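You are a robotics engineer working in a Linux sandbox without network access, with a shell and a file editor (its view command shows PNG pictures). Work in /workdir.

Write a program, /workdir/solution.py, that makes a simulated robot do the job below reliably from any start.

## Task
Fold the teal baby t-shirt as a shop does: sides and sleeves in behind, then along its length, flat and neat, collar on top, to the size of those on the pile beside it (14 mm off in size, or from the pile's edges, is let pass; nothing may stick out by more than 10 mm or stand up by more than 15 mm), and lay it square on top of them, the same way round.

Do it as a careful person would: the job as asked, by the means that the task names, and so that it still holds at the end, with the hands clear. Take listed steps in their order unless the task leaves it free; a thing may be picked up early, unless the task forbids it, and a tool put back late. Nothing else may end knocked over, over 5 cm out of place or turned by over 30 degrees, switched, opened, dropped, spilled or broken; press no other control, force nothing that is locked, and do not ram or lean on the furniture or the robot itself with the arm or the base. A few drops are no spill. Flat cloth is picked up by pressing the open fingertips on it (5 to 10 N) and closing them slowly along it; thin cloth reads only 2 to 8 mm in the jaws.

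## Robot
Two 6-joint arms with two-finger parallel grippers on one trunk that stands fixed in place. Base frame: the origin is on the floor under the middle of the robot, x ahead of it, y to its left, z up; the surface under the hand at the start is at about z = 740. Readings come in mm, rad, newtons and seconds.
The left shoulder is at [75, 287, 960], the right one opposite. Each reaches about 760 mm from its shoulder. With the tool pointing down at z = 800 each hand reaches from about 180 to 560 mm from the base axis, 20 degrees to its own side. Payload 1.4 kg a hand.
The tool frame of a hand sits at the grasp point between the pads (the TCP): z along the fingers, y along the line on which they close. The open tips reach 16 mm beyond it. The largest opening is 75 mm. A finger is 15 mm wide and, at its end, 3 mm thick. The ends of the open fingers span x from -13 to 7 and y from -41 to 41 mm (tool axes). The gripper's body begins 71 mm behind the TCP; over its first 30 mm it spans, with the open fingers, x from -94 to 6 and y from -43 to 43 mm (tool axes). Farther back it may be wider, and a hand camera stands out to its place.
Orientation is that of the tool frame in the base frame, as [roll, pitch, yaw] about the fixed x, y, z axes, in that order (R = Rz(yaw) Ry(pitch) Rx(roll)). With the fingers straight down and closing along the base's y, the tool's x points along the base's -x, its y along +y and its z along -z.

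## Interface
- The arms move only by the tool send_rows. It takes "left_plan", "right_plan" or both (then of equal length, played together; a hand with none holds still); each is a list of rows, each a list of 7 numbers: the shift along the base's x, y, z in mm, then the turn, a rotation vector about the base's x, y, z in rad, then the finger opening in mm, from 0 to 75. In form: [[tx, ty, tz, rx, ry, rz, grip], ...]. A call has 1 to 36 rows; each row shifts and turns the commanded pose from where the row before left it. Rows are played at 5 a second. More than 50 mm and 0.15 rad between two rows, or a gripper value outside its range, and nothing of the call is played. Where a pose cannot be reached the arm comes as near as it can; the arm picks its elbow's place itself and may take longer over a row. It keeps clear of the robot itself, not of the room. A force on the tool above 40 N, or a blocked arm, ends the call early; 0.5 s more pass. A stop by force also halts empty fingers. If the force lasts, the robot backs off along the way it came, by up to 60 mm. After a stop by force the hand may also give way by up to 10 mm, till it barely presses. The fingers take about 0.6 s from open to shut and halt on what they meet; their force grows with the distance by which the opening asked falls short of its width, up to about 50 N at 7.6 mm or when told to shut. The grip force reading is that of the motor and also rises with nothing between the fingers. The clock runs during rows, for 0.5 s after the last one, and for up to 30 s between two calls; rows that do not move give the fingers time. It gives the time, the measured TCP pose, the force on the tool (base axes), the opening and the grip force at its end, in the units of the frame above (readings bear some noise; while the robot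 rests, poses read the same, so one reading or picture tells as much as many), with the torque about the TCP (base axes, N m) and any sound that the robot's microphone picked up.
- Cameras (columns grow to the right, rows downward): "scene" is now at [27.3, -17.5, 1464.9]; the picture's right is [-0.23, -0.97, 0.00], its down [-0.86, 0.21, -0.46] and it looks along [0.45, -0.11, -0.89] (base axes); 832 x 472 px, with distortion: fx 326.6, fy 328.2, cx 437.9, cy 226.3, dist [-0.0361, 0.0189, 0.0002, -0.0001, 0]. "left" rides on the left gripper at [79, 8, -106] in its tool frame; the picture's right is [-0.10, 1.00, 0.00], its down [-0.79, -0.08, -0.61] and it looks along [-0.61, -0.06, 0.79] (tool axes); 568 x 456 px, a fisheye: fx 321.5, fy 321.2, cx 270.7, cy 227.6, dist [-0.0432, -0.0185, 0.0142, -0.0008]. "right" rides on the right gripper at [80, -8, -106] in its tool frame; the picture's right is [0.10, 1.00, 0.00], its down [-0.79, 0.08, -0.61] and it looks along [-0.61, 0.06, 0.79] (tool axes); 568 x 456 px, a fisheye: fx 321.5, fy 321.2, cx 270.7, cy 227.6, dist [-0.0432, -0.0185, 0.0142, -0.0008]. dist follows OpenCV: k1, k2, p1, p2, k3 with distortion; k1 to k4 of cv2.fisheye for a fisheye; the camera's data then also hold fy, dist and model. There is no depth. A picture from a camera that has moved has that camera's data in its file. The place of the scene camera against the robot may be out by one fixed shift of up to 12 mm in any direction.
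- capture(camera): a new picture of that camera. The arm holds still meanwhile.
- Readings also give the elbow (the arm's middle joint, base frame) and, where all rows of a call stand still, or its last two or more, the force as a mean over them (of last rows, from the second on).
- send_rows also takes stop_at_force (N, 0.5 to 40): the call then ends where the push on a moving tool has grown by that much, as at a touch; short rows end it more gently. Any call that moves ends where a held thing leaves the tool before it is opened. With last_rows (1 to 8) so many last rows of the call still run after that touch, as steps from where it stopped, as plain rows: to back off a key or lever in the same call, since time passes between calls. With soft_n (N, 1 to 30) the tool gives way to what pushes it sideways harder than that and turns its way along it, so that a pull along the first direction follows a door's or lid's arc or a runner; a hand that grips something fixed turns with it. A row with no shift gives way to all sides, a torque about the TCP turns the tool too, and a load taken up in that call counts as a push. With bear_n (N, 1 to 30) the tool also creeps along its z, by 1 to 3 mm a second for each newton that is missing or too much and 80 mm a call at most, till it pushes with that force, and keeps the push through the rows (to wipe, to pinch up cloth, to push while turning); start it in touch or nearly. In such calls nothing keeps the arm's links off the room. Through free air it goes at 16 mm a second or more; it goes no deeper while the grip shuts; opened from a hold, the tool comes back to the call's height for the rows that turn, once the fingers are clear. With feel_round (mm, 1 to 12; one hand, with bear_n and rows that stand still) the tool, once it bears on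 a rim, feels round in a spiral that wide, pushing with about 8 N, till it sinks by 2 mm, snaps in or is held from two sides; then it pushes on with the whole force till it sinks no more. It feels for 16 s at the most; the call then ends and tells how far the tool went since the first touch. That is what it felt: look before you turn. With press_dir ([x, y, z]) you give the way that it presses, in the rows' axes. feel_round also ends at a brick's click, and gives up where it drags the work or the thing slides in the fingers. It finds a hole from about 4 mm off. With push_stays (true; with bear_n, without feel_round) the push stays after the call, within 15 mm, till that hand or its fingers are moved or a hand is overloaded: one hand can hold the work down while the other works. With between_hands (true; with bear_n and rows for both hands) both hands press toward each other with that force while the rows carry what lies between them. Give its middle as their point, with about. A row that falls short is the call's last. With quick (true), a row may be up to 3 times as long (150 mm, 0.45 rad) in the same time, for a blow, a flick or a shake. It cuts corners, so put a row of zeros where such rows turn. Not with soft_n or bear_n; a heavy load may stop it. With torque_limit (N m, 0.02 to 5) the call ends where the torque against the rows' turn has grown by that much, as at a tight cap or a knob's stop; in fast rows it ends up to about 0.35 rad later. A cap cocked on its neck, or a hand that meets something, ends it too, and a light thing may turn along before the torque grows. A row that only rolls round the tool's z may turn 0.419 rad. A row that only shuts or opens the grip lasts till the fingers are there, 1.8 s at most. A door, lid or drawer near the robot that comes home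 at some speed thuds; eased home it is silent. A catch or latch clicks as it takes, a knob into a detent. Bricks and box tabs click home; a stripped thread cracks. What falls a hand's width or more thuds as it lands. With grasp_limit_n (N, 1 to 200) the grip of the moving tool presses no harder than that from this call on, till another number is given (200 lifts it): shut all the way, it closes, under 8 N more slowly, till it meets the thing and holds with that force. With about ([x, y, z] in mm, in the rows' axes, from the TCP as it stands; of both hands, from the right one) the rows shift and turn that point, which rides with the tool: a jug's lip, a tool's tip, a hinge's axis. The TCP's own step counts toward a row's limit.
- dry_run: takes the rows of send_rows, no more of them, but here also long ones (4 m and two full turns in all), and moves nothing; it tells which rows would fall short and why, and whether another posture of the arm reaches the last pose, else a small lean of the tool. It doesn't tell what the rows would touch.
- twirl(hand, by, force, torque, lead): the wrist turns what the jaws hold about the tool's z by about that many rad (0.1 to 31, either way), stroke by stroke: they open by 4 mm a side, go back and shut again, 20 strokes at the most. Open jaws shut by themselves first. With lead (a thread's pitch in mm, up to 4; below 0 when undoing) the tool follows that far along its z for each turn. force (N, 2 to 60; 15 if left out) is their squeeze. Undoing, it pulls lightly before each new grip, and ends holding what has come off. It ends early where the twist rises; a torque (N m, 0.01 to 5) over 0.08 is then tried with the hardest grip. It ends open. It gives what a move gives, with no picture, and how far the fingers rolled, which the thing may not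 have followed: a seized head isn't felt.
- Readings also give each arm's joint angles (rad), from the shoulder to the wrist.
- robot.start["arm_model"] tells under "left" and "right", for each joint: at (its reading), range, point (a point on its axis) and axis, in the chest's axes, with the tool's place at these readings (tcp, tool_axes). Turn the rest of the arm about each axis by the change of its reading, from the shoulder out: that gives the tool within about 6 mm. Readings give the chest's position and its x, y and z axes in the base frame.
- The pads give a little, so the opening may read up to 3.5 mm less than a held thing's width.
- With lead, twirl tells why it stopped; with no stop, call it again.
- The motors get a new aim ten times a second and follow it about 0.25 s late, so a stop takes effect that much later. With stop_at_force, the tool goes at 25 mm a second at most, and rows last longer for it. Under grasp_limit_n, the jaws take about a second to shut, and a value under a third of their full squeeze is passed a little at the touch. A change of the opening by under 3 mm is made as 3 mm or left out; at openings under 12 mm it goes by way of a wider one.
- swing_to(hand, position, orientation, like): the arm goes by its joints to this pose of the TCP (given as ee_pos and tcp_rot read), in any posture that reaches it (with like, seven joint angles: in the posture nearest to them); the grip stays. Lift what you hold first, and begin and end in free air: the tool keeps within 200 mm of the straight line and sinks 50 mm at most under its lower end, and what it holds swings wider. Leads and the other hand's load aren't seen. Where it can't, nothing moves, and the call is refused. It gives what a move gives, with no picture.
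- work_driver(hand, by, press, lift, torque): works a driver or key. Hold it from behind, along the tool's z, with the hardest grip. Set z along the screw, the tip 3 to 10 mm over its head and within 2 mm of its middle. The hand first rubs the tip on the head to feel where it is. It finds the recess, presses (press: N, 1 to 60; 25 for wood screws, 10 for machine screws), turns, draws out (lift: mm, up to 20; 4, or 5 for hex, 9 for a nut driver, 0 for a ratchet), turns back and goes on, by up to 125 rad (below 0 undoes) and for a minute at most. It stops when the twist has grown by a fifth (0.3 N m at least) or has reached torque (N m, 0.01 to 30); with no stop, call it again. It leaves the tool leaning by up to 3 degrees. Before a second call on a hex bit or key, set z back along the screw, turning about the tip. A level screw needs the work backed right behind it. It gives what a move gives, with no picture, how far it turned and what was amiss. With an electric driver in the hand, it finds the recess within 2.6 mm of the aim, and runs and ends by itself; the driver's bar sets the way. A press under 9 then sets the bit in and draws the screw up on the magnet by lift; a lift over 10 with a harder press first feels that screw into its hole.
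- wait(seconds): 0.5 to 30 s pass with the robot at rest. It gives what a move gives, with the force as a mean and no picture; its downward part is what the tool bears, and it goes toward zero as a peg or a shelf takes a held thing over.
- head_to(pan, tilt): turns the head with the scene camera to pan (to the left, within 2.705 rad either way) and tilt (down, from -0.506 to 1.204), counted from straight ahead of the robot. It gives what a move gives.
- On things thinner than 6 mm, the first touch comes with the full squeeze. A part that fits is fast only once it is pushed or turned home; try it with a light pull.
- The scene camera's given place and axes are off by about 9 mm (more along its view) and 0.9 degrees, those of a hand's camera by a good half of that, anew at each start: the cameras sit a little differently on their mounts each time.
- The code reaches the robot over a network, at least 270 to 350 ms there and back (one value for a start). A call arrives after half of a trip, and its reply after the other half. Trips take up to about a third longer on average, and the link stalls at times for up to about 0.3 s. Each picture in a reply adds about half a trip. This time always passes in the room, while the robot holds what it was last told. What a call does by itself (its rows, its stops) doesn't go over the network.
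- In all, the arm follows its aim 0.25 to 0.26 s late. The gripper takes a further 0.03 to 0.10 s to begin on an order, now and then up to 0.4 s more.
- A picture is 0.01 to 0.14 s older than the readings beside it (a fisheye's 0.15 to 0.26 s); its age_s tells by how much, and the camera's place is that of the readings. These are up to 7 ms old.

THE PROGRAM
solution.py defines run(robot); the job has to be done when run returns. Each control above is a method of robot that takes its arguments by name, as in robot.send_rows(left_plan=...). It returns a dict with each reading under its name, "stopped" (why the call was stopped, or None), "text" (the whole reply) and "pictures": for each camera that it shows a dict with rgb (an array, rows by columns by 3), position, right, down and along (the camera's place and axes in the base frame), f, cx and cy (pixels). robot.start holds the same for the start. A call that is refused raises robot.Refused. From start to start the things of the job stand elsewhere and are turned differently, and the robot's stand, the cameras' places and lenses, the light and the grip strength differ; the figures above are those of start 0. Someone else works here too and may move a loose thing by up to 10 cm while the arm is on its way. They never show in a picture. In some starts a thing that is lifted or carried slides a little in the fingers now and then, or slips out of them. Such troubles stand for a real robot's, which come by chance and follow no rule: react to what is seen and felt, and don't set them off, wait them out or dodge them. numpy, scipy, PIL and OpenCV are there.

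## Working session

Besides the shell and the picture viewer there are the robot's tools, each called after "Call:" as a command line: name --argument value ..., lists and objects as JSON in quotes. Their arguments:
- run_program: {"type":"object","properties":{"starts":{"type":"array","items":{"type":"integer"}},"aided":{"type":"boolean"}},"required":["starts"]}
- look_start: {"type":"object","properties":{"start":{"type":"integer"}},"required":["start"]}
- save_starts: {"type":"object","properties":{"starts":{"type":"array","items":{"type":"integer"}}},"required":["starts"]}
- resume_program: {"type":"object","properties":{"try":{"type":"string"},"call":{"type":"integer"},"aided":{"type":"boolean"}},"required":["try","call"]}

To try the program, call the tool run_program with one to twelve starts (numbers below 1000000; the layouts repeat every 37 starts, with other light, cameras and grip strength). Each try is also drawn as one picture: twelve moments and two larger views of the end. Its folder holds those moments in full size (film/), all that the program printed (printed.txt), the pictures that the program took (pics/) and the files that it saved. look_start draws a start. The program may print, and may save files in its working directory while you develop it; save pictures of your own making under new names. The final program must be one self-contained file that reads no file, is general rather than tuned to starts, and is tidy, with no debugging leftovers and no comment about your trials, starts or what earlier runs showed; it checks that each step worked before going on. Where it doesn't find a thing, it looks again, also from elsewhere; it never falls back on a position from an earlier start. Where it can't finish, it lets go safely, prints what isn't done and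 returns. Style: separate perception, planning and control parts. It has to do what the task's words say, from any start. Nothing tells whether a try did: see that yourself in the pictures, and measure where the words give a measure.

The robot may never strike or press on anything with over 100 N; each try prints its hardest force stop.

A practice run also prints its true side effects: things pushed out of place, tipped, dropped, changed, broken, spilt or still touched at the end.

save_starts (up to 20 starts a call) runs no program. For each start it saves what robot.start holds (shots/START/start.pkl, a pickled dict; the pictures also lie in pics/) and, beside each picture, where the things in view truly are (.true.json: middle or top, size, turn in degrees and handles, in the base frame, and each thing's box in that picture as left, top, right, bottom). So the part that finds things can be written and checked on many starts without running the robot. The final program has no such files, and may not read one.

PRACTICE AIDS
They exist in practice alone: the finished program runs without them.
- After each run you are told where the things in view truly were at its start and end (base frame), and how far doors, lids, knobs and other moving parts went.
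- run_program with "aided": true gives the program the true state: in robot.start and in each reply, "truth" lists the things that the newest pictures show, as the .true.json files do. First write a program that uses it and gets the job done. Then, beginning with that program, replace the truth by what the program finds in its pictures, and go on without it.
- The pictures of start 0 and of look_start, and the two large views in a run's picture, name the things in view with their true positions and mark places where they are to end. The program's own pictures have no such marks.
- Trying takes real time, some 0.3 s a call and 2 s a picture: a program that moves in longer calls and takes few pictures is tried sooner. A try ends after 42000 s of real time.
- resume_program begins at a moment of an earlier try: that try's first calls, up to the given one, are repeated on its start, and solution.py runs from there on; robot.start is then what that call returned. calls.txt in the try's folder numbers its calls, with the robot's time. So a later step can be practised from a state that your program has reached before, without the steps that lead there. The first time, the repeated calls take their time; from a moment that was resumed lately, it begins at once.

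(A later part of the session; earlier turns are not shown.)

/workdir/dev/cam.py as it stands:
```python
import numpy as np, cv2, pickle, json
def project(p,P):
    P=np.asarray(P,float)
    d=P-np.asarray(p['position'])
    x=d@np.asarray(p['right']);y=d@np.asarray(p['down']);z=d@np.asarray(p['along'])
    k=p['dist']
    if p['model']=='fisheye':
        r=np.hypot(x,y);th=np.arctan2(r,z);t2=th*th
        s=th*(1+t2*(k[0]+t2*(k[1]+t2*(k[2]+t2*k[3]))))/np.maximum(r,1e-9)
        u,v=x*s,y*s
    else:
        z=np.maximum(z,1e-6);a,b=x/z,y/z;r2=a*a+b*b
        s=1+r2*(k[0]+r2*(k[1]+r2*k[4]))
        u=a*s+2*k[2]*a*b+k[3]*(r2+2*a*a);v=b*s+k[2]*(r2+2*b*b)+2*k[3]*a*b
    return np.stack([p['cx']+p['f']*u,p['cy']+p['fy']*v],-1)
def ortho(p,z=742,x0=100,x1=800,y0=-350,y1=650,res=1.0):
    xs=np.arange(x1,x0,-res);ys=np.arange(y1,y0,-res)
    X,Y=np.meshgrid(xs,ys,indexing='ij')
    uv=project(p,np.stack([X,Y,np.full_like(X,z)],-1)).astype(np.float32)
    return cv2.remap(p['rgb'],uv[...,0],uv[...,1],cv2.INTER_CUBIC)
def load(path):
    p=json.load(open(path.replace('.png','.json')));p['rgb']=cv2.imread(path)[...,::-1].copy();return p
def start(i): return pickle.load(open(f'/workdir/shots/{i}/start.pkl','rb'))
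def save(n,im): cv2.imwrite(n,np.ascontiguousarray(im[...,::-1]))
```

View /workdir/dev/m.png

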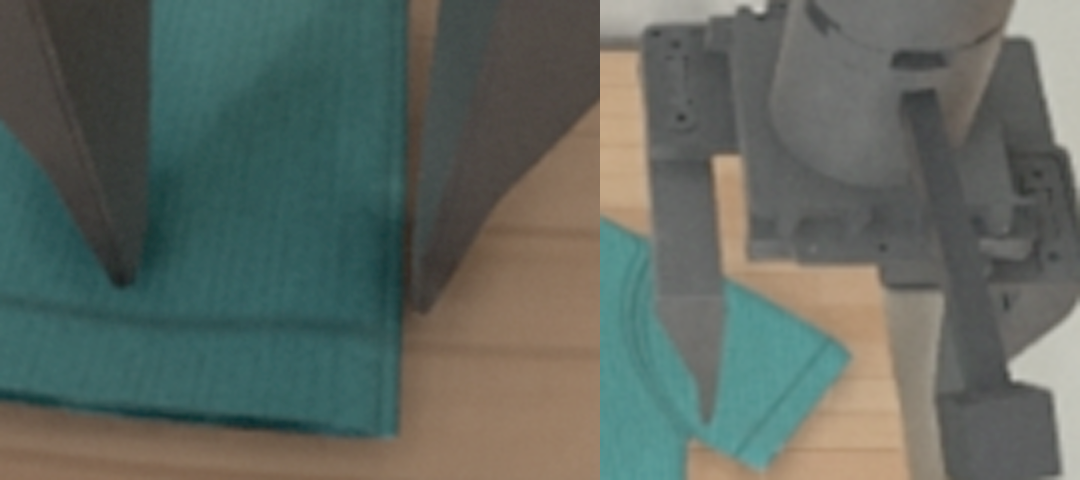

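```bash
cd /workdir/dev; cat > t.py <<'E'
from cam import *
from scipy.spatial.transform import Rotation as Rot
np.set_printoptions(precision=1,suppress=True)
def rays(p,uv):
    uv=np.array(uv,float);a=(uv[:,0]-p['cx'])/p['f'];b=(uv[:,1]-p['cy'])/p['fy'];rd=np.hypot(a,b);th=rd.copy();k=p['dist']
    for _ in range(20): t2=th*th;th=rd/(1+t2*(k[0]+t2*(k[1]+t2*(k[2]+t2*k[3]))))
    return (np.sin(th)*a/rd)[:,None]*p['right']+(np.sin(th)*b/rd)[:,None]*p['down']+np.cos(th)[:,None]*p['along']
s=start(0)
for h,px,g in(('right',[(326,190),(227,181)],40),('right',[(363,195),(188,180)],75),('left',[(181,207),(353,188)],75)):
    p=s['pictures'][h];R=Rot.from_euler('xyz',s[h+'_tcp_rot']).as_matrix();c=R.T@(p['position']-s[h+'_ee_pos']);d=rays(p,px)@R
    print(h,g,c,c+d*((16-c[2])/d[:,2])[:,None])
E
python3 t.py
cat > a_geom.py <<'E'
import time
import cv2
import numpy as np
from scipy.optimize import least_squares, minimize
from scipy.spatial.transform import Rotation

HANDS = ("left", "right")
SIDE = {"left": 1.0, "right": -1.0}
UP = np.array([0.0, 0.0, 1.0])
TABLE_Z = 740.0
TIP = np.array([2.0, 0.0, 16.0])
DEG = np.pi / 180


def other(hand):
    return "right" if hand == "left" else "left"


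def unit(v):
    return np.asarray(v, float) / max(np.linalg.norm(v), 1e-9)


def heading(angle):
    return np.array([np.cos(angle), np.sin(angle)])


def at_height(xy, height):
    return np.array([xy[0], xy[1], TABLE_Z + height])


def tool_axes(yaw, lean=0.0, tilt=0.0):
    """Fingers down, leant forward about the closing line, tilted to the left, then turned."""
    return Rotation.from_euler("yxz", [-lean, tilt, yaw]).as_matrix() @ np.diag([-1.0, 1.0, -1.0])


def turn_between(a, b):
    return Rotation.from_matrix(b @ a.T).as_rotvec()


class Frame:
    """A place and heading on the table: u runs toward the collar, v to the left."""

    def __init__(self, origin, angle):
        self.origin, self.angle = np.array(origin[:2], float), float(angle)
        self.u, self.v = heading(angle), heading(angle + np.pi / 2)

    def world(self, uv):
        uv = np.asarray(uv, float)
        return self.origin + uv[..., :1] * self.u + uv[..., 1:2] * self.v

    def local(self, xy):
        d = np.asarray(xy, float)[..., :2] - self.origin
        return np.stack([d @ self.u, d @ self.v], -1)


class Pose:
    """The point between the fingertips, the tool's axes and the opening."""

    def __init__(self, tip, axes, grip):
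        self.tip, self.axes, self.grip = np.array(tip, float), np.array(axes, float), float(grip)

    @property
    def tcp(self):
        return self.tip - self.axes @ TIP

    def moved(self, shift=(0, 0, 0), grip=None):
        return Pose(self.tip + shift, self.axes, self.grip if grip is None else grip)

    def toward(self, goal, share):
        turn = Rotation.from_rotvec(share * turn_between(self.axes, goal.axes)).as_matrix()
        return Pose(self.tip + share * (goal.tip - self.tip), turn @ self.axes,
                    self.grip + share * (goal.grip - self.grip))
E
cat > c_kin.py <<'E'


SHOULDER = {"left": np.array([60.0, 300.0, 960.0]), "right": np.array([60.0, -300.0, 960.0])}
UPPER_ARM, FOREARM = 264.0, 252.3


def posture(hand, pose):
    """How far the arm is from its limits at this pose (negative: beyond them), and balls that fill it."""
    x, y, z = pose.axes.T
    tcp, base = pose.tcp, SHOULDER[hand]
    knuckle = tcp - 44 * x - 169.9 * z
    out = unit(np.append((knuckle - base)[:2], 0))
    across = np.array([-out[1], out[0], 0.0])
    link = unit(z - (z @ across) * across)
    wrist, shoulder = knuckle - 70.4 * link, base + 20 * out
    span = np.linalg.norm(wrist - shoulder)
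    bend = np.arccos(np.clip((UPPER_ARM ** 2 + span ** 2 - FOREARM ** 2) / (2 * UPPER_ARM * span), -1, 1))
    rise = np.arctan2((wrist - shoulder)[2], (wrist - shoulder) @ out) + bend
    elbow = shoulder + UPPER_ARM * (np.cos(rise) * out + np.sin(rise) * UP)
    pitch = np.arctan2((wrist - elbow)[2], (wrist - elbow) @ out) - np.arctan2(link[2], link @ out) - 0.24
    level = unit(across - (across @ z) * z)
    roll = np.arctan2(np.cross(y, level) @ z, level @ y)
    slack = min(505 - span, span - 130, 200 * (1.48 - abs(pitch)), 200 * (1.98 - abs(roll)),
                200 * (1.4 - abs(np.arcsin(np.clip(z @ across, -1, 1)))))
    links = [(shoulder + s * (elbow - shoulder), 38) for s in (0.25, 0.5, 0.75)] + [(elbow, 58)]
    links += [(elbow + s * (wrist - elbow) + 25 * UP, 36) for s in (0.3, 0.5, 0.7, 0.85)]
    links += [(wrist, 45), (knuckle, 48), (knuckle + 45 * z, 35)]
    body = [(-20, 30, -90, 24), (-20, -30, -90, 24), (-70, 30, -90, 24), (-70, -30, -90, 24),
            (82, 0, -110, 22), (40, 0, -115, 14), (-15, 0, -40, 22)]
    links += [(tcp + pose.axes @ b[:3], b[3]) for b in body]
    return slack, np.array([p for p, _ in links]), np.array([r for _, r in links], float)


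def gap_between(a, b):
    return (np.linalg.norm(a[1][:, None] - b[1][None], axis=2) - a[2][:, None] - b[2][None]).min()


class Room:
    """What the arms keep clear of: the table, the wall behind it and the cupboard on its right."""

    def __init__(self, near, far, right):
        self.near, self.far, self.right = near, far, right

    def clearance(self, points, radii):
        cupboard = np.hypot(np.maximum(self.near + 150 - points[:, 0], 0),
                            np.maximum(points[:, 1] - (self.right - 45), 0))
        top = points[:-1, 2] - TABLE_Z - radii[:-1]
        return min((cupboard - radii).min(), (self.far + 10 - points[:, 0] - radii).min(), top.min())


def margin(room, poses):
    """The least room to spare, in mm, of one or both arms at these poses."""
    arms = [posture(hand, pose) for hand, pose in poses.items()]
    spare = [min(arm[0], room.clearance(*arm[1:]) - 12) for arm in arms]
    if len(arms) == 2:
        spare.append(gap_between(*arms) - 25)
    return min(spare)


def choose_poses(room, wishes):
    """wishes: hand -> (tip, grip, wished yaw, lean and tilt, how freely each may differ)."""
    hands = list(wishes)
    wished = np.array([wishes[h][2] for h in hands], float)
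    freedom = np.array([wishes[h][3] for h in hands], float)

    def poses(x):
        angles = wished + freedom * x.reshape(-1, 3)
        return {h: Pose(wishes[h][0], tool_axes(*a), wishes[h][1]) for h, a in zip(hands, angles)}

    def cost(x):
        arms = [posture(h, p) for h, p in poses(x).items()]
        spare = [a[0] - 8 for a in arms] + [room.clearance(*a[1:]) - 18 for a in arms]
        if len(arms) == 2:
            spare.append(gap_between(*arms) - 35)
        return np.concatenate([x, np.minimum(spare, 0) / 3])

    return poses(least_squares(cost, np.zeros(wished.size), diff_step=1e-3, max_nfev=40).x)
E
cat > t.py <<'E'
exec(open('a_geom.py').read()+open('c_kin.py').read())
import json
def ang(R):
    e=Rotation.from_matrix(R@np.diag([-1.,1,-1])).as_euler('yxz',degrees=True);return '%4d%4d%4d'%(e[2],-e[0],e[1])
t0=time.time()
for i in (0,1,2,5,11,16,22,23,24,27,30,33,35):
    t={x['name']:x for x in json.load(open(f'../shots/{i}/pics/000_scene.true.json'))['things']}
    s=t['teal baby t-shirt'];pv=t['larder left door']['pivot'];room=Room(pv[0]-165,pv[0]+315,pv[1]+56)
    c=np.array(s['own_corners'])[:,:2];o=(c[0]+c[1])/2;d=np.array(s['neck'][:2])-o;F=Frame(o,np.arctan2(d[1],d[0]))
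    out=''
    for h in ('right','left'):
        k=SIDE[h];A=F.angle
        P=choose_poses(room,{h:(at_height(F.world([235,k*185]),0),30,[A-k*-15*DEG*-1*-1,0,0],[.3,.4,1e-3]),other(h):(at_height(F.world([8,k*130]),0),30,[A+k*35*DEG,0,0],[.3,.4,1e-3])})
        Q=choose_poses(room,{h:(at_height(F.world([240,k*-5]),15),0,[A,0,k*20*DEG],[.5,.4,.4]),other(h):(at_height(F.world([14,k*50]),15),0,[A+k*10*DEG,0,k*30*DEG],[.5,.4,.4])})
        out+=f' |{h[0]} {ang(P[h].axes)} >{ang(Q[h].axes)} hem{ang(P[other(h)].axes)} >{ang(Q[other(h)].axes)} m{margin(room,P):4.0f}{margin(room,Q):4.0f}'
    print('%2d'%i,out)
print(time.time()-t0)
E
python3 t.py
```

```text
right 40 [  79.9   -7.8 -106.5] [[  9.1  24.   16. ]
 [  9.3 -20.2  16. ]]
right 75 [  79.9   -7.8 -106.5] [[  8.5  42.   16. ]
 [  8.5 -37.9  16. ]]
left 75 [  79.8    7.  -107.1] [[  1.7 -43.5  16. ]
 [  4.1  37.2  16. ]]
 0  |r  -16   1   0 >   4  15  -5 hem -35   9   0 >  -2  16 -29 m   8   8 |l   14   2   0 > -16  24   5 hem  33   4   0 >   0  19  29 m   9   8
 1  |r  -13   5   0 >   0   9  -1 hem -33   8   0 >  -1  11 -29 m   6   8 |l   15   0   0 >   0   2  10 hem  35   1   0 >   4   3  32 m   8   8
 2  |r  -13   4   0 >   0   1 -15 hem -32   8   0 >  -5   2 -29 m  10   8 |l   17   0   0 >   1   8   1 hem  37   0   0 >   3  10  28 m  10   8
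 5  |r  -12  21   0 >  12  43  12 hem -36  17   0 >  -6   6 -34 m   8   8 |l   11  14   0 > -21  22  15 hem  36  36   0 >  -3  19  29 m   8   8
11  |r  -16  12   0 >  -3   2 -10 hem -36  15   0 >  -7   3 -32 m   6   8 |l   12   0   0 >  -2   6   4 hem  32   0   0 >   0   8  30 m  10   8
16  |r   19   8   0 >  20  31   2 hem -30   5   0 >   5  13 -33 m   1   8 |l   18   0   0 >  -1  12   7 hem  39  18   0 >   4  14  30 m   8   8
22  |r  -11   9   0 >   1   1 -14 hem -33  15   0 >  -2   2 -30 m   8   8 |l   18   0   0 >   4  11  -3 hem  38   0   0 >   7  14  28 m  10   8
23  |r  -16  15   0 >  10  39   0 hem -37  16   0 >  -8  10 -30 m   8   8 |l    9  18   0 > -27  27  13 hem  33  26   0 >  -5  17  32 m   8   8
24  |r  -19   9   0 >  11  37   5 hem -38  12   0 >  -6  12 -31 m   8   8 |l   10   5   0 > -11  15  10 hem  35  33   0 >  -6  15  30 m   8   8
27  |r  -10   9   0 >   3   1 -15 hem -30  13   0 >  -1   2 -29 m  10   8 |l   20   0   0 >   5   7   0 hem  40   0   0 >   7   9  28 m  10   8
30  |r  -17  12   0 >  12  35   0 hem -37  14   0 >  -5  13 -31 m   8   8 |l    9  18   0 > -24  27  14 hem  32  22   0 >  -3  18  29 m   8   8
33  |r  -14   0   0 >   4  10  -9 hem -36  26   0 >   0  11 -31 m   8   8 |l   16   4   0 > -17  32  -1 hem  35   7   0 >   0  12  33 m   8   8
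35  |r  -16   0   0 >  -3   1 -14 hem -36   2   0 >  -8   2 -29 m   8   8 |l   13   0   0 >   0   8   1 hem  33   0   0 >   0  10  30 m  10   8
4.534588575363159
```

Call:
run_program --starts '[28,36]' --aided true

```text
start 28: the program ran to its end; ended at 38 s after 35 calls; force stops 0; side effects: none; picture: runs/005_start28/film.png
truly, at the start (base frame, mm): teal baby t-shirt middle [403.0, 0.0, 742.0], its own corners (two of the hem, then the upper outer ends) [[219.0, -132.0, 742.0], [223.0, 137.0, 745.0], [493.0, 208.0, 743.0], [487.0, -211.0, 743.0]], the middle of its top edge [563.0, -3.0, 742.0], 100% lying open; larder left door middle [298.0, -475.0, 998.0], turned to -0.0 degrees (shut 0.0, open 98.0); folded yellow baby t-shirt middle [345.0, 346.0, 770.0], turned -92.0 degrees; folded white baby t-shirt middle [342.0, 346.0, 750.0], turned -95.0 degrees
truly, at the end (base frame, mm): teal baby t-shirt middle [403.0, 0.0, 742.0], its own corners (two of the hem, then the upper outer ends) [[219.0, -132.0, 742.0], [223.0, 137.0, 745.0], [493.0, 208.0, 743.0], [487.0, -211.0, 743.0]], the middle of its top edge [563.0, -3.0, 742.0], 100% lying open; folded yellow baby t-shirt middle [345.0, 346.0, 770.0], turned -92.0 degrees; larder left door middle [298.0, -475.0, 998.0], turned to -0.0 degrees (shut 0.0, open 98.0); folded white baby t-shirt middle [342.0, 346.0, 750.0], turned -95.0 degrees
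truly, parts that move: larder left door turns from 0 (shut) to 98 (open) degrees: -0 at the start, -0 to -0 on the way, -0 at the end
.2 128.1] r[ 2 5 16] F [-3 4 -1] op 35.2 
 t9.3 w30 n6 bear_n,press_dir |r tip [ 347 -241 749] err [-112.3 -44.7  6.4] r[-24 -14 24] F [-3 -2 7] op 26.0 |l tip [291 -11 863] err [ 66.9 120.8 119.6] r[ 2 5 16] F [-1 1 2] op 29.2 
 t12.3 w41 n6 bear_n,press_dir |r tip [ 345 -236 743] err [-112.9 -50   0.4] r[-25 -13 26] F [-2 -3 6] op 0.0 |l tip [297 -1 850] err [ 67.2 120.8 106.6] r[ 2 5 16] F [-1 -0 1] op 0.0 
margins [-1, 4, 9, 14, 14, 6, 2, -1, -2, -1, 2, 8]
 t14.5 w51 n12 |r tip [ 345 -236 744] err [-115.7 -248  -15.7] r[-28 11 26] F [ 3 -0 1] op 0.0 |l tip [297  3 853] err [64.1 46.9 -8.5] r[ 27  5 -16] F [ 3 -4 -0] op 0.0 
 t20.6 w73 n16 |r tip [ 55 -493 910] err [-114.8 -238.5 -20 ] r[-22  5 29] F [ 3 2 -1] op 40.8 |l tip [232 434 928] err [61.5 43.5 -1.7] r[ 19 19 -16] F [-3 1 0] op 40.0 
   TRUE  {'centre': [403.0, 0.0, 742.0], 'corners': [[219.0, -132.0, 742.0], [487.0, -211.0, 743.0], [493.0, 208.0, 743.0], [223.0, 137.0, 745.0]], 'top_z': 749.0, 'own_corners': [[219.0, -132.0, 742.0], [223.0, 137.0, 745.0], [493.0, 208.0, 743.0], [487.0, -211.0, 743.0]], 'lies_open': 1.0, 'neck': [563.0, -3.0, 742.0]}
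   TRUE pile [345.0, 346.0, 770.0] -92.0
 t22.7 w79 n12 |l tip [262 414 918] err [-198  220.3 156.7] r[ 20 17 -11] F [-4 0 -1] op 40.0 |r tip [ 60 -485 908] err [-168.6 -621.3 146.7] r[-23  1 12] F [-1 -1 1] op 38.0 
 t26.2 w93 n6 bear_n,press_dir |l tip [262 414 886] err [-197.9 220.2 142.7] r[ 20 17 -11] F [0 0 2] op 26.4 |r tip [ 59 -483 874] err [-169.7 -619.5 131.5] r[-23  1 12] F [-2 1 3] op 28.8 
 t29.3 w104 n6 bear_n,press_dir |l tip [264 403 868] err [-197.9 220.2 125.2] r[ 20 17 -11] F [2 0 0] op 0.0 |r tip [ 64 -493 857] err [-169.7 -619.6 114 ] r[-23  1 13] F [1 1 2] op 0.0 
margins [-8, 1, 10, -6, -37, -60, -55, -48, -40, -32, -28, -22]
 t33.7 w119 n12 |l tip [264 206 887] err [-196  221.3  3.3] r[26 11 -5] F [ 3 -2 0] op 0.0 |r tip [ 60 -572 870] err [-174.7 -620.3  1.1] r[-21  9 14] F [ 0 4 -0] op 0.0 
 t37.2 w132 n18 |l tip [265 180 957] err [ 94.7 -209.9  26.9] r[ 29  5 -31] F [-1 2 -2] op 21.6 |r tip [ 62 -599 954] err [-108.5 -344.3  23.9] r[ 7 -1 -4] F [-0 2 -2] op 21.6 
   TRUE  {'centre': [403.0, 0.0, 742.0], 'corners': [[219.0, -132.0, 742.0], [487.0, -211.0, 743.0], [493.0, 208.0, 743.0], [223.0, 137.0, 745.0]], 'top_z': 749.0, 'own_corners': [[219.0, -132.0, 742.0], [223.0, 137.0, 745.0], [493.0, 208.0, 743.0], [487.0, -211.0, 743.0]], 'lies_open': 1.0, 'neck': [563.0, -3.0, 742.0]}
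   TRUE pile [345.0, 346.0, 770.0] -92.0

start 36: the program crashed; ended at 10 s after 11 calls; force stops 1, the hardest at 48 N; side effects: none; picture: runs/005_start36/film.png
truly, at the start (base frame, mm): teal baby t-shirt middle [455.0, 48.0, 742.0], its own corners (two of the hem, then the upper outer ends) [[272.0, -86.0, 742.0], [273.0, 183.0, 745.0], [543.0, 257.0, 743.0], [542.0, -162.0, 743.0]], the middle of its top edge [615.0, 47.0, 742.0], 100% lying open; folded yellow baby t-shirt middle [430.0, 385.0, 770.0], turned -86.0 degrees; folded white baby t-shirt middle [428.0, 389.0, 750.0], turned -89.0 degrees; larder left door middle [348.0, -425.0, 998.0], turned to 0.0 degrees (shut 0.0, open 98.0)
truly, at the end (base frame, mm): teal baby t-shirt middle [455.0, 48.0, 742.0], its own corners (two of the hem, then the upper outer ends) [[272.0, -86.0, 742.0], [273.0, 183.0, 745.0], [543.0, 257.0, 743.0], [542.0, -162.0, 743.0]], the middle of its top edge [615.0, 47.0, 742.0], 100% lying open; larder left door middle [348.0, -425.0, 998.0], turned to 0.0 degrees (shut 0.0, open 98.0); folded yellow baby t-shirt middle [430.0, 385.0, 770.0], turned -86.0 degrees; folded white baby t-shirt middle [428.0, 389.0, 750.0], turned -89.0 degrees
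truly, parts that move: larder left door turns from 0 (shut) to 98 (open) degrees: 0 at the start, 0 to 0 on the way, 0 at the end
 t3.3 w8 n5 |l tip [168 388 930] err [-1.7 -1.7 -0.2] r[0 0 0] F [1 2 2] op 39.9 |r tip [ 171 -255 930] err [1 0.4 0.2] r[-0 -0 -0] F [0 2 2] op 39.9 
 t5.1 w15 n14 |r tip [ 225 -236 910] err [-284.7 -92.7 148.9] r[ 1 20 19] F [-2 -1 -2] op 39.9 |l tip [183 323 914] err [-92.5 405.5 153 ] r[ 1 15 41] F [0 0 1] op 39.9 
 t8.3 w27 n6 bear_n,press_dir |r tip [ 226 -236 895] err [-283.8 -92.2 151.8] r[ 1 20 19] F [-0 -1 -2] op 33.8 |l tip [182 323 902] err [-92.9 405.4 159.1] r[ 1 15 41] F [ 4 -1 5] op 39.9 stopped in row 4 (left hand): the force on the tool passed its limit at 48 N (the readings are from after the stop); the commanded pose is now the measured one
      ['stops so far: 1, the hardest at 48 N', 'stopped in row 4 (left hand): the force on the tool passed its limit at 48 N (the readings are from after the stop); the commanded pose is now the measured one']
Traceback (most recent call last):
  File "solution.py", line 298, in run
    pinch(arms, P, inward)
    ~~~~~^^^^^^^^^^^^^^^^^
  File "solution.py", line 269, in pinch
    arms.play(paths, bear_n=6, press_dir=[0, 0, -1])
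    ~~~~~~~~~^^^^^^^^^^^^^^^^^^^^^^^^^^^^^^^^^^^^^^^
  File "solution.py", line 201, in play
    self.reading = self.robot.send_rows(**plans, **options)
                   ~~~~~~~~~~~~~~~~~~~~^^^^^^^^^^^^^^^^^^^^
Refused: row 1 steps farther than a row can; nothing moved
```

```bash
cat /tmp/load.log | tr '\n' ' '; ls /workdir/runs
```

```text
21:07:55 0.09 21:09:55 0.01 21:11:55 0.02 002_start1
004_start0
005_start28
005_start36
```

```bash
cd /workdir/runs; head -5 005_start28/printed.txt | cut -c1-500; ls 005_start28 | tr '\n' ' '; stat -c '%y %n' 005_start28/{solution.py,printed.txt} 005_start36/{solution.py,printed.txt} 005_start*/snap_01*; head -8 005_start36/calls.txt; cd ../dev; python3 -c "
from cam import *
import glob
a=[pickle.load(open(glob.glob(f'../runs/005_start{s}/snap_04*')[0],'rb')) for s in (28,36)]
for x in a: print({k:v for k,v in x['reading'].items() if 'joint' in k or 'elbow' in k or 'short' in k}, x['reading'].keys())
save('m.png',np.hstack([x['pic']['rgb'] for x in a]))"
```

```text
 t2.7 w6 n7 |l tip [269 197 934] err [ 98.5 -192.6  4 ] r[ 0  1 -14] F [ 2 -2 2] op 65.2 |r tip [ 229 -267 828] err [ 58.7 -11.7 -101.8] r[-28 -9 19] F [ 2 4 -0] op 64.8 
 t5.7 w15 n14 |r tip [ 347 -241 781] err [-112  -45.1  19.7] r[-24 -14 24] F [-2 -1 1] op 35.2 |l tip [291 -12 889] err [ 66.9 120.2 128.1] r[ 2 5 16] F [-3 4 -1] op 35.2 
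 t9.3 w30 n6 bear_n,press_dir |r tip [ 347 -241 749] err [-112.3 -44.7  6.4] r[-24 -14 24] F [-3 -2 7] op 26.0 |l tip [291 -11 863] err [ 66.9 120.8 119.6] r[ 2 5 16] F [-1 1 2] op 29.2 
 t12.3 w41 n6 bear_n,press_dir |r tip [ 345 -236 743] err [-112.9 -50   0.4] r[-25 -13 26] F [-2 -3 6] op 0.0 |l tip [297 -1 850] err [ 67.2 120.8 106.6] r[ 2 5 16] F [-1 -0 1] op 0.0 
margins [-1, 4, 9, 14, 14, 6, 2, -1, -2, -1, 2, 8]
calls.txt film film.png pics printed.txt snap_01_start_scene.pkl snap_02_hover_right.pkl snap_03_hover_left.pkl snap_04_hover_scene.pkl snap_05_press_right.pkl snap_06_press_left.pkl snap_07_shut_right.pkl snap_08_shut_left.pkl snap_09_over_right.pkl snap_10_over_left.pkl snap_11_over_scene.pkl snap_12_folded_scene.pkl snap_13_hover_left.pkl snap_14_hover_right.pkl snap_15_hover_scene.pkl snap_16_press_left.pkl snap_17_press_right.pkl snap_18_shut_left.pkl snap_19_shut_right.pkl snap_20_over_left.pkl snap_21_over_right.pkl snap_22_over_scene.pkl snap_23_folded_scene.pkl solution.py 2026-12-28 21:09:58.555839985 +0000 005_start28/solution.py
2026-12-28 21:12:14.596154147 +0000 005_start28/printed.txt
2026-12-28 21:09:58.554265569 +0000 005_start36/solution.py
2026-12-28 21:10:33.303884965 +0000 005_start36/printed.txt
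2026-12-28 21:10:09.083884965 +0000 005_start28/snap_01_start_scene.pkl
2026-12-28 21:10:11.291884965 +0000 005_start36/snap_01_start_scene.pkl
1 1.4 s head_to
2 3.3 s send_rows
3 3.6 s capture
4 5.1 s send_rows
5 5.4 s capture
6 5.9 s capture
7 6.4 s capture
8 8.3 s send_rows
{'left_joint angles': [0.874, 0.572, 0.0, 1.375, 1.148, 1.593, 0.62], 'left_elbow': [164.9, 175.0, 1182.0], 'right_joint angles': [0.487, 0.574, 0.0, 1.977, 0.686, 2.042, 0.005], 'right_elbow': [204.0, -223.1, 1181.9], "left joints allow a turn about the tool's z of": [0.0, -1.396], "right joints allow a turn about the tool's z of": [2.094, 0.0]} dict_keys(['stopped', 'time_s', 'left_ee_pos', 'left_tcp_rot', 'left_force', 'left_ft_torque', 'left_opening', 'left_gripper_force', 'left_joint angles', 'left_elbow', 'left hand out of reach, approached as far as the arm can', 'right_ee_pos', 'right_tcp_rot', 'right_force', 'right_ft_torque', 'right_opening', 'right_gripper_force', 'right_joint angles', 'right_elbow', "left joints allow a turn about the tool's z of", "right joints allow a turn about the tool's z of", 'chest position', 'chest axes', 'head pan, tilt', 'truth'])
{'left_joint angles': [-0.213, -0.422, 0.0, 2.349, 1.182, 1.559, 0.019], 'left_elbow': [-26.0, 281.0, 1200.8], 'right_joint angles': [0.333, -0.232, 0.0, 2.236, 1.08, 1.59, 0.215], 'right_elbow': [20.9, -313.1, 1217.1], "left joints allow a turn about the tool's z of": [0.0, -1.92], "right joints allow a turn about the tool's z of": [1.92, -2.443]} dict_keys(['stopped', 'time_s', 'left_ee_pos', 'left_tcp_rot', 'left_force', 'left_ft_torque', 'left_opening', 'left_gripper_force', 'left_joint angles', 'left_elbow', 'left hand out of reach, approached as far as the arm can', 'right_ee_pos', 'right_tcp_rot', 'right_force', 'right_ft_torque',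 'right_opening', 'right_gripper_force', 'right_joint angles', 'right_elbow', "left joints allow a turn about the tool's z of", "right joints allow a turn about the tool's z of", 'chest position', 'chest axes', 'head pan, tilt', 'truth'])
```

View /workdir/dev/m.png

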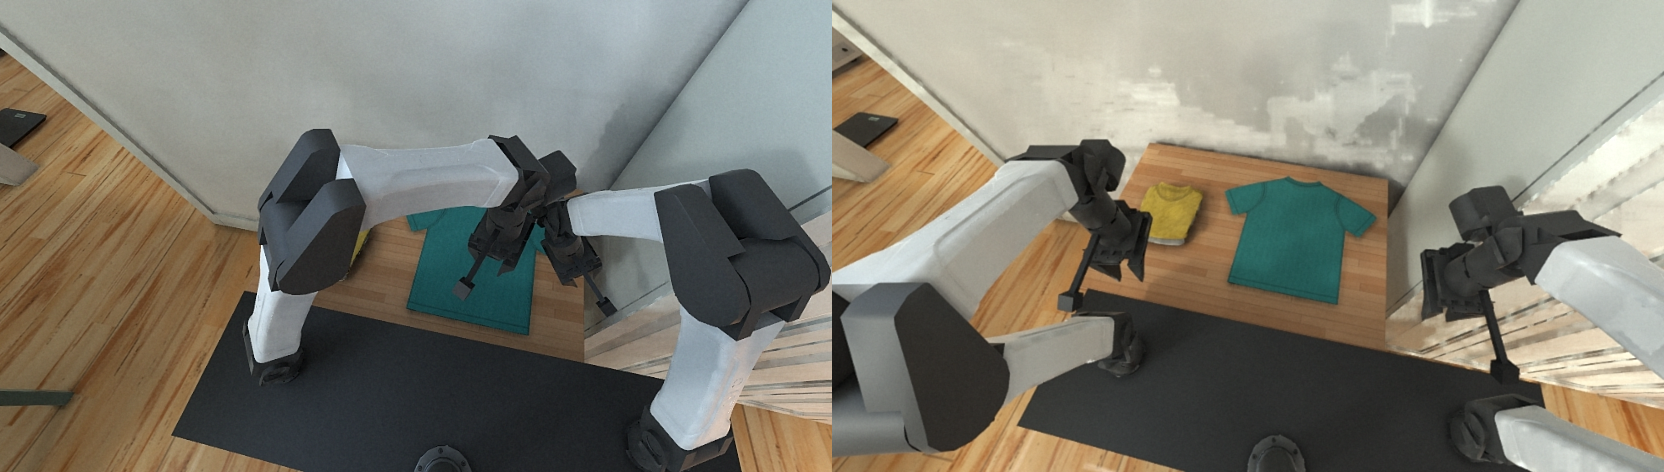

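```bash
cd /workdir/dev; cat > t.py <<'E'
exec(open('a_geom.py').read()+open('c_kin.py').read())
from cam import *
import glob
def ang(R):
    e=Rotation.from_matrix(R@np.diag([-1.,1,-1])).as_euler('yxz',degrees=True);return '%4d%4d%4d'%(e[2],-e[0],e[1])
for i in range(37):
    s=start(i);o=[(np.array(s[h+'_ee_pos']).round(),ang(Rotation.from_euler('xyz',s[h+'_tcp_rot']).as_matrix())) for h in HANDS]
    if i<3 or any(max(abs(int(x)) for x in a[1].split())>3 for a in o): print(i,o)
P=np.array([[start(i)[h+'_ee_pos'] for h in HANDS] for i in range(37)]);print(P.min(0),P.max(0))
for s,n in((28,1),(28,4),(36,4)):
    x=pickle.load(open(glob.glob(f'../runs/005_start{s}/snap_0{n}*')[0],'rb'))
    print({k:v for k,v in x['reading'].items() if 'reach' in k or 'robot' in k})
a=[ortho(start(i)['pictures'][c],z=z,x0=-250,x1=250,y0=-550,y1=550,res=2) for z in (740,890) for i,c in [(0,'scene'),(9,'scene'),(0,'left')]]
save('m.png',np.vstack([np.hstack(a[:3]),np.hstack(a[3:])]))
E
python3 t.py
```

```text
0 [(array([ 258.,   89., 1019.]), '   0   0   0'), (array([ 286., -170., 1019.]), '   0   0   0')]
1 [(array([332., 213., 953.]), '   0   0   0'), (array([ 316., -108.,  976.]), '   0   0   0')]
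2 [(array([ 311.,  120., 1006.]), '   0   0   0'), (array([ 281., -181., 1007.]), '   0   0   0')]
28 [(array([310., 119., 953.]), '   0   0   0'), (array([ 241., -260.,  811.]), '  36  -3 -36')]
[[ 257.8   49.6  952.5]
 [ 241.  -260.4  811.3]] [[ 362.7  247.7 1027.1]
 [ 364.   -45.  1023.6]]
{'right hand out of reach, approached as far as the arm can': "row 2 (row 2: the arm would meet the robot's body; short by 9.0 mm and 0.052 rad)"}
{'left hand out of reach, approached as far as the arm can': 'row 5 (row 5: the arm would meet the other arm; short by 10.0 mm and 0.017 rad)'}
{'left hand out of reach, approached as far as the arm can': "row 2 (row 2: the arm would meet the robot's body; short by 13.0 mm and 0.017 rad)"}
```

View /workdir/dev/m.png

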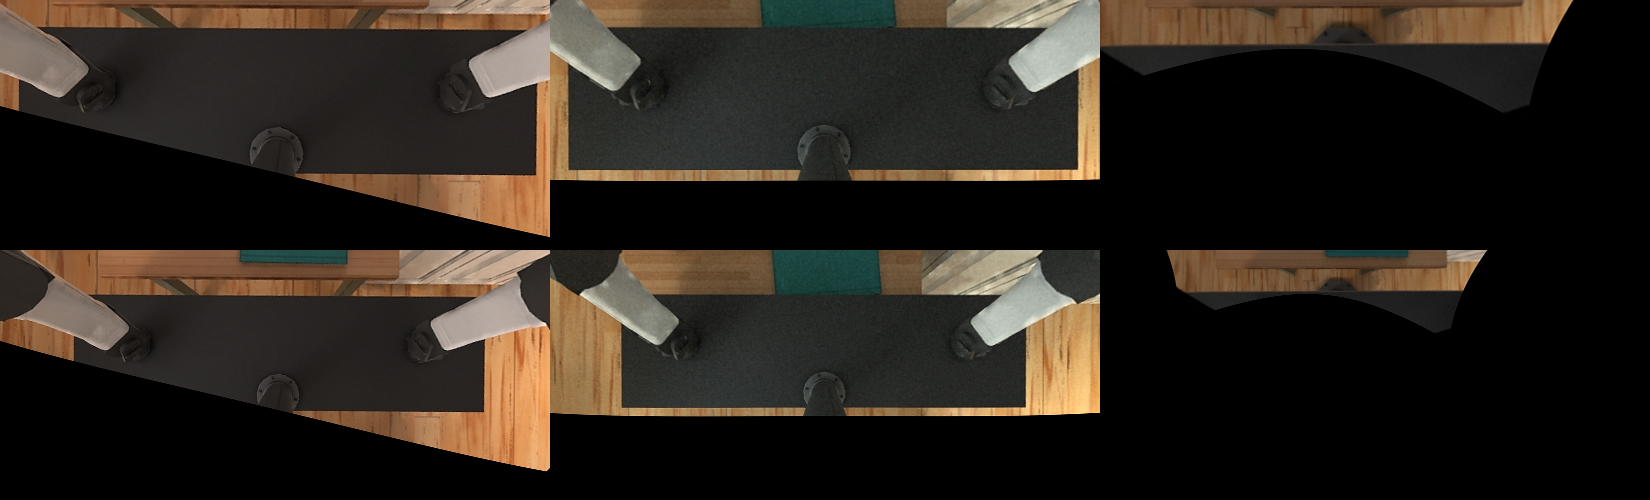

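```bash
cd /workdir/dev; cat > x_probe.py <<'E'


def run(robot):
    import pickle
    arms = Arms(robot)
    rng = np.random.default_rng(int(abs(robot.start['left_ee_pos'][0]) * 10))
    home = {"left": Pose([290, 300, 900], tool_axes(0), 0), "right": Pose([270, -180, 900], tool_axes(0), 0)}
    arms.through({h: [home[h]] for h in HANDS})
    log = []
    def rows(h, path):
        last = arms.aim[h]; out = []
        for p in path:
            out.append([*(p.tcp - last.tcp), *turn_between(last.axes, p.axes), p.grip]); last = p
        return np.array(out).tolist()
    def rnd(h):
        return tool_axes(rng.uniform(-100, 100) * DEG - SIDE[h] * .4, rng.uniform(-20, 35) * DEG, rng.uniform(-35, 35) * DEG)
    n = 0
    while n < 90:
        if n % 2 == 0:
            h = 'left'
            p = Pose([350, rng.uniform(-20, 480), rng.choice([742, 760, 800, rng.uniform(745, 960)])], rnd(h), 0)
            paths = {h: [p.moved([-7 * k, 0, 0]) for k in range(36)]}
        else:
            c = np.array([rng.uniform(300, 500), rng.uniform(-100, 100), 770]); a = rng.uniform(10, 170) * DEG; d = np.append(heading(a), rng.uniform(-.1, .1))
            paths = {}
            for h in HANDS:
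                p = Pose(c, rnd(h), 0)
                paths[h] = [p.moved(SIDE[h] * d * (160 - 4.5 * k)) for k in range(36)]
            if gap_between(*[posture(h, paths[h][0]) for h in HANDS]) < 30: continue
        if min(posture(h, paths[h][k])[0] for h in paths for k in (0, 10, 20, 28)) < 0: continue
        if min(posture(h, paths[h][0])[1][:, 0][-7:].min() for h in paths) < 200: continue
        try:
            r = robot.dry_run(**{h + '_plan': rows(h, paths[h]) for h in paths})
        except robot.Refused as e:
            print('refused', e); n += 1; continue
        if n < 3: print(r)
        log.append(({h: [(p.tip, p.axes) for p in paths[h]] for h in paths}, r['text'])); n += 1
    pickle.dump(log, open('probe.pkl', 'wb')); print(time.time() - DBG.t0)
E
./mk.sh a_geom.py c_kin.py d_plan.py e_ctl.py z_dbg.py x_probe.py
```

```text
built
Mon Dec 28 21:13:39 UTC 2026
```

Call:
run_program --starts '[0,14,15,33]'

```text
start 0: the program ran to its end; ended at 32 s after 91 calls; force stops 0; side effects: none; picture: runs/006_start0/film.png
truly, at the start (base frame, mm): teal baby t-shirt middle [453.0, -36.0, 742.0], its own corners (two of the hem, then the upper outer ends) [[268.0, -168.0, 742.0], [273.0, 101.0, 745.0], [544.0, 171.0, 743.0], [537.0, -247.0, 743.0]], the middle of its top edge [613.0, -39.0, 742.0], 100% lying open; larder left door middle [398.0, -525.0, 998.0], turned to 0.0 degrees (shut 0.0, open 98.0); folded yellow baby t-shirt middle [490.0, 307.0, 770.0], turned -97.0 degrees; folded white baby t-shirt middle [487.0, 304.0, 750.0], turned -100.0 degrees
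truly, at the end (base frame, mm): teal baby t-shirt middle [453.0, -36.0, 742.0], its own corners (two of the hem, then the upper outer ends) [[268.0, -168.0, 742.0], [273.0, 101.0, 745.0], [544.0, 171.0, 743.0], [537.0, -247.0, 743.0]], the middle of its top edge [613.0, -39.0, 742.0], 100% lying open; folded yellow baby t-shirt middle [490.0, 307.0, 770.0], turned -97.0 degrees; folded white baby t-shirt middle [487.0, 304.0, 750.0], turned -100.0 degrees; larder left door middle [398.0, -525.0, 998.0], turned to 0.0 degrees (shut 0.0, open 98.0)
truly, parts that move: larder left door turns from 0 (shut) to 98 (open) degrees: 0 at the start, 0 to 0 on the way, 0 at the end
 t2.0 w5 n6 |l tip [291 301 902] err [0.9 1.2 2.2] r[0 0 0] F [-0 -0 2] op 0.0 |r tip [ 271 -180 902] err [0.6 0.4 1.5] r[ 0 -0 -0] F [-0 1 2] op 0.0 
{'stopped': None, 'text': "left hand would fall short: row 7, 8, 9, 10, 11, 12, 13, 14, 15, 16, 17, 18, 19, 20, 21, 22, 23, 24, 25, 26, 27, 28, 29, 30, 31, 32, 33, 34, 35, 36 (row 7: the arm would meet the robot's body; short by 9.0 mm and 0.0 rad; no clear posture reaches the last pose from here)", 'left hand would fall short': "row 7, 8, 9, 10, 11, 12, 13, 14, 15, 16, 17, 18, 19, 20, 21, 22, 23, 24, 25, 26, 27, 28, 29, 30, 31, 32, 33, 34, 35, 36 (row 7: the arm would meet the robot's body; short by 9.0 mm and 0.0 rad; no clear posture reaches the last pose from here)", 'pictures': {}}
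{'stopped': None, 'text': 'every row is in reach', 'every row is in reach': '', 'pictures': {}}
{'stopped': None, 'text': "left hand would fall short: row 6, 7, 8, 9, 10, 11, 12, 13, 14, 15, 16, 17, 18, 19, 20, 21, 22, 23, 24, 25, 26, 27, 28, 29, 30, 31, 32, 33, 34, 35, 36 (row 6: the arm would meet the robot's body; short by 3.0 mm and 0.0 rad; no clear posture reaches the last pose from here)", 'left hand would fall short': "row 6, 7, 8, 9, 10, 11, 12, 13, 14, 15, 16, 17, 18, 19, 20, 21, 22, 23, 24, 25, 26, 27, 28, 29, 30, 31, 32, 33, 34, 35, 36 (row 6: the arm would meet the robot's body; short by 3.0 mm and 0.0 rad; no clear posture reaches the last pose from here)", 'pictures': {}}
117.33190512657166

start 14: the program ran to its end; ended at 30 s after 91 calls; force stops 0; side effects: none; picture: runs/006_start14/film.png
truly, at the start (base frame, mm): teal baby t-shirt middle [460.0, -58.0, 742.0], its own corners (two of the hem, then the upper outer ends) [[295.0, -214.0, 742.0], [263.0, 54.0, 745.0], [521.0, 160.0, 743.0], [572.0, -255.0, 743.0]], the middle of its top edge [619.0, -38.0, 742.0], 100% lying open; folded yellow baby t-shirt middle [468.0, 322.0, 770.0], turned -79.0 degrees; folded white baby t-shirt middle [465.0, 330.0, 750.0], turned -81.0 degrees; larder left door middle [398.0, -525.0, 998.0], turned to 0.0 degrees (shut 0.0, open 98.0)
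truly, at the end (base frame, mm): teal baby t-shirt middle [460.0, -58.0, 742.0], its own corners (two of the hem, then the upper outer ends) [[295.0, -214.0, 742.0], [263.0, 54.0, 745.0], [521.0, 160.0, 743.0], [572.0, -255.0, 743.0]], the middle of its top edge [619.0, -38.0, 742.0], 100% lying open; folded yellow baby t-shirt middle [468.0, 322.0, 770.0], turned -79.0 degrees; folded white baby t-shirt middle [465.0, 330.0, 750.0], turned -81.0 degrees; larder left door middle [398.0, -525.0, 998.0], turned to 0.0 degrees (shut 0.0, open 98.0)
truly, parts that move: larder left door turns from 0 (shut) to 98 (open) degrees: 0 at the start, 0 to 0 on the way, 0 at the end
 t1.9 w5 n6 |l tip [289 299 901] err [-0.9 -0.9 0.5] r[0 0 0] F [ 4 -0 2] op 0.0 |r tip [ 270 -179 900] err [-0.1 0.8 -0.2] r[ 0 0 -0] F [4 3 0] op 0.0 
{'stopped': None, 'text': "left hand would fall short: row 28, 29, 30, 31, 32, 33, 34, 35, 36 (row 28: the arm would meet the robot's body; short by 4.0 mm and 0.0 rad; no clear posture reaches the last pose from here)", 'left hand would fall short': "row 28, 29, 30, 31, 32, 33, 34, 35, 36 (row 28: the arm would meet the robot's body; short by 4.0 mm and 0.0 rad; no clear posture reaches the last pose from here)", 'pictures': {}}
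{'stopped': None, 'text': 'left hand would fall short: row 33 (row 33: the arm would meet the other arm; short by 4.0 mm and 0.0 rad; another posture of the arm reaches the last pose)', 'left hand would fall short': 'row 33 (row 33: the arm would meet the other arm; short by 4.0 mm and 0.0 rad; another posture of the arm reaches the last pose)', 'pictures': {}}
{'stopped': None, 'text': "left hand would fall short: row 26, 27, 28, 29, 30, 31, 32, 33, 34, 35, 36 (row 26: the arm would meet the robot's body; short by 5.0 mm and 0.0 rad; no clear posture reaches the last pose from here)", 'left hand would fall short': "row 26, 27, 28, 29, 30, 31, 32, 33, 34, 35, 36 (row 26: the arm would meet the robot's body; short by 5.0 mm and 0.0 rad; no clear posture reaches the last pose from here)", 'pictures': {}}
110.56819438934326

start 15: the program ran to its end; ended at 35 s after 91 calls; force stops 0; side effects: none; picture: runs/006_start15/film.png
truly, at the start (base frame, mm): teal baby t-shirt middle [456.0, -61.0, 742.0], its own corners (two of the hem, then the upper outer ends) [[265.0, -184.0, 742.0], [283.0, 85.0, 745.0], [557.0, 141.0, 743.0], [529.0, -276.0, 743.0]], the middle of its top edge [616.0, -72.0, 742.0], 100% lying open; folded yellow baby t-shirt middle [485.0, 287.0, 770.0], turned -83.0 degrees; folded white baby t-shirt middle [483.0, 293.0, 750.0], turned -86.0 degrees; larder left door middle [398.0, -525.0, 998.0], turned to 0.0 degrees (shut 0.0, open 98.0)
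truly, at the end (base frame, mm): teal baby t-shirt middle [456.0, -61.0, 742.0], its own corners (two of the hem, then the upper outer ends) [[265.0, -184.0, 742.0], [283.0, 85.0, 745.0], [557.0, 141.0, 743.0], [529.0, -276.0, 743.0]], the middle of its top edge [616.0, -72.0, 742.0], 100% lying open; folded yellow baby t-shirt middle [485.0, 287.0, 770.0], turned -83.0 degrees; folded white baby t-shirt middle [483.0, 293.0, 750.0], turned -86.0 degrees; larder left door middle [398.0, -525.0, 998.0], turned to 0.0 degrees (shut 0.0, open 98.0)
truly, parts that move: larder left door turns from 0 (shut) to 98 (open) degrees: 0 at the start, 0 to 0 on the way, 0 at the end
 t1.7 w5 n5 |l tip [291 301 901] err [1.1 0.8 0.6] r[0 0 0] F [ 3 -0 1] op 0.0 |r tip [ 271 -180 901] err [1.2 0.3 0.8] r[0 0 0] F [4 1 0] op 0.0 
{'stopped': None, 'text': 'every row is in reach', 'every row is in reach': '', 'pictures': {}}
{'stopped': None, 'text': 'every row is in reach', 'every row is in reach': '', 'pictures': {}}
{'stopped': None, 'text': "left hand would fall short: row 25, 26, 27, 28, 29, 30, 31, 32, 33, 34, 35, 36 (row 25: the arm would meet the robot's body; short by 4.0 mm and 0.0 rad; no clear posture reaches the last pose from here)", 'left hand would fall short': "row 25, 26, 27, 28, 29, 30, 31, 32, 33, 34, 35, 36 (row 25: the arm would meet the robot's body; short by 4.0 mm and 0.0 rad; no clear posture reaches the last pose from here)", 'pictures': {}}
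121.34768986701965

start 33: the program ran to its end; ended at 39 s after 91 calls; force stops 0; side effects: none; picture: runs/006_start33/film.png
truly, at the start (base frame, mm): teal baby t-shirt middle [457.0, -99.0, 742.0], its own corners (two of the hem, then the upper outer ends) [[277.0, -237.0, 742.0], [273.0, 33.0, 745.0], [541.0, 111.0, 743.0], [547.0, -307.0, 743.0]], the middle of its top edge [617.0, -97.0, 742.0], 100% lying open; folded yellow baby t-shirt middle [376.0, 248.0, 770.0], turned -84.0 degrees; folded white baby t-shirt middle [375.0, 254.0, 750.0], turned -86.0 degrees; larder left door middle [398.0, -575.0, 998.0], turned to 0.0 degrees (shut 0.0, open 98.0)
truly, at the end (base frame, mm): teal baby t-shirt middle [457.0, -99.0, 742.0], its own corners (two of the hem, then the upper outer ends) [[277.0, -237.0, 742.0], [273.0, 33.0, 745.0], [541.0, 111.0, 743.0], [547.0, -307.0, 743.0]], the middle of its top edge [617.0, -97.0, 742.0], 100% lying open; folded yellow baby t-shirt middle [376.0, 248.0, 770.0], turned -84.0 degrees; folded white baby t-shirt middle [375.0, 254.0, 750.0], turned -86.0 degrees; larder left door middle [398.0, -575.0, 998.0], turned to 0.0 degrees (shut 0.0, open 98.0)
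truly, parts that move: larder left door turns from 0 (shut) to 98 (open) degrees: 0 at the start, 0 to 0 on the way, 0 at the end
 t2.0 w5 n6 |l tip [290 298 901] err [ 0.5 -1.5 0.6] r[0 0 0] F [-1 -0 2] op 0.0 |r tip [ 269 -180 899] err [-0.8 -0.1 -0.7] r[-0 0 0] F [3 3 0] op 0.0 
{'stopped': None, 'text': "left hand would fall short: row 23, 24, 25, 26, 27, 28, 29, 30, 31, 32, 33, 34, 35, 36 (row 23: the arm would meet the robot's body; short by 8.0 mm and 0.0 rad; no clear posture reaches the last pose from here)", 'left hand would fall short': "row 23, 24, 25, 26, 27, 28, 29, 30, 31, 32, 33, 34, 35, 36 (row 23: the arm would meet the robot's body; short by 8.0 mm and 0.0 rad; no clear posture reaches the last pose from here)", 'pictures': {}}
{'stopped': None, 'text': 'every row is in reach', 'every row is in reach': '', 'pictures': {}}
{'stopped': None, 'text': "left hand would fall short: row 30, 31, 32, 33, 34, 35, 36 (row 30: the arm would meet the robot's body; short by 7.0 mm and 0.0 rad; no clear posture reaches the last pose from here)", 'left hand would fall short': "row 30, 31, 32, 33, 34, 35, 36 (row 30: the arm would meet the robot's body; short by 7.0 mm and 0.0 rad; no clear posture reaches the last pose from here)", 'pictures': {}}
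132.84883975982666
```

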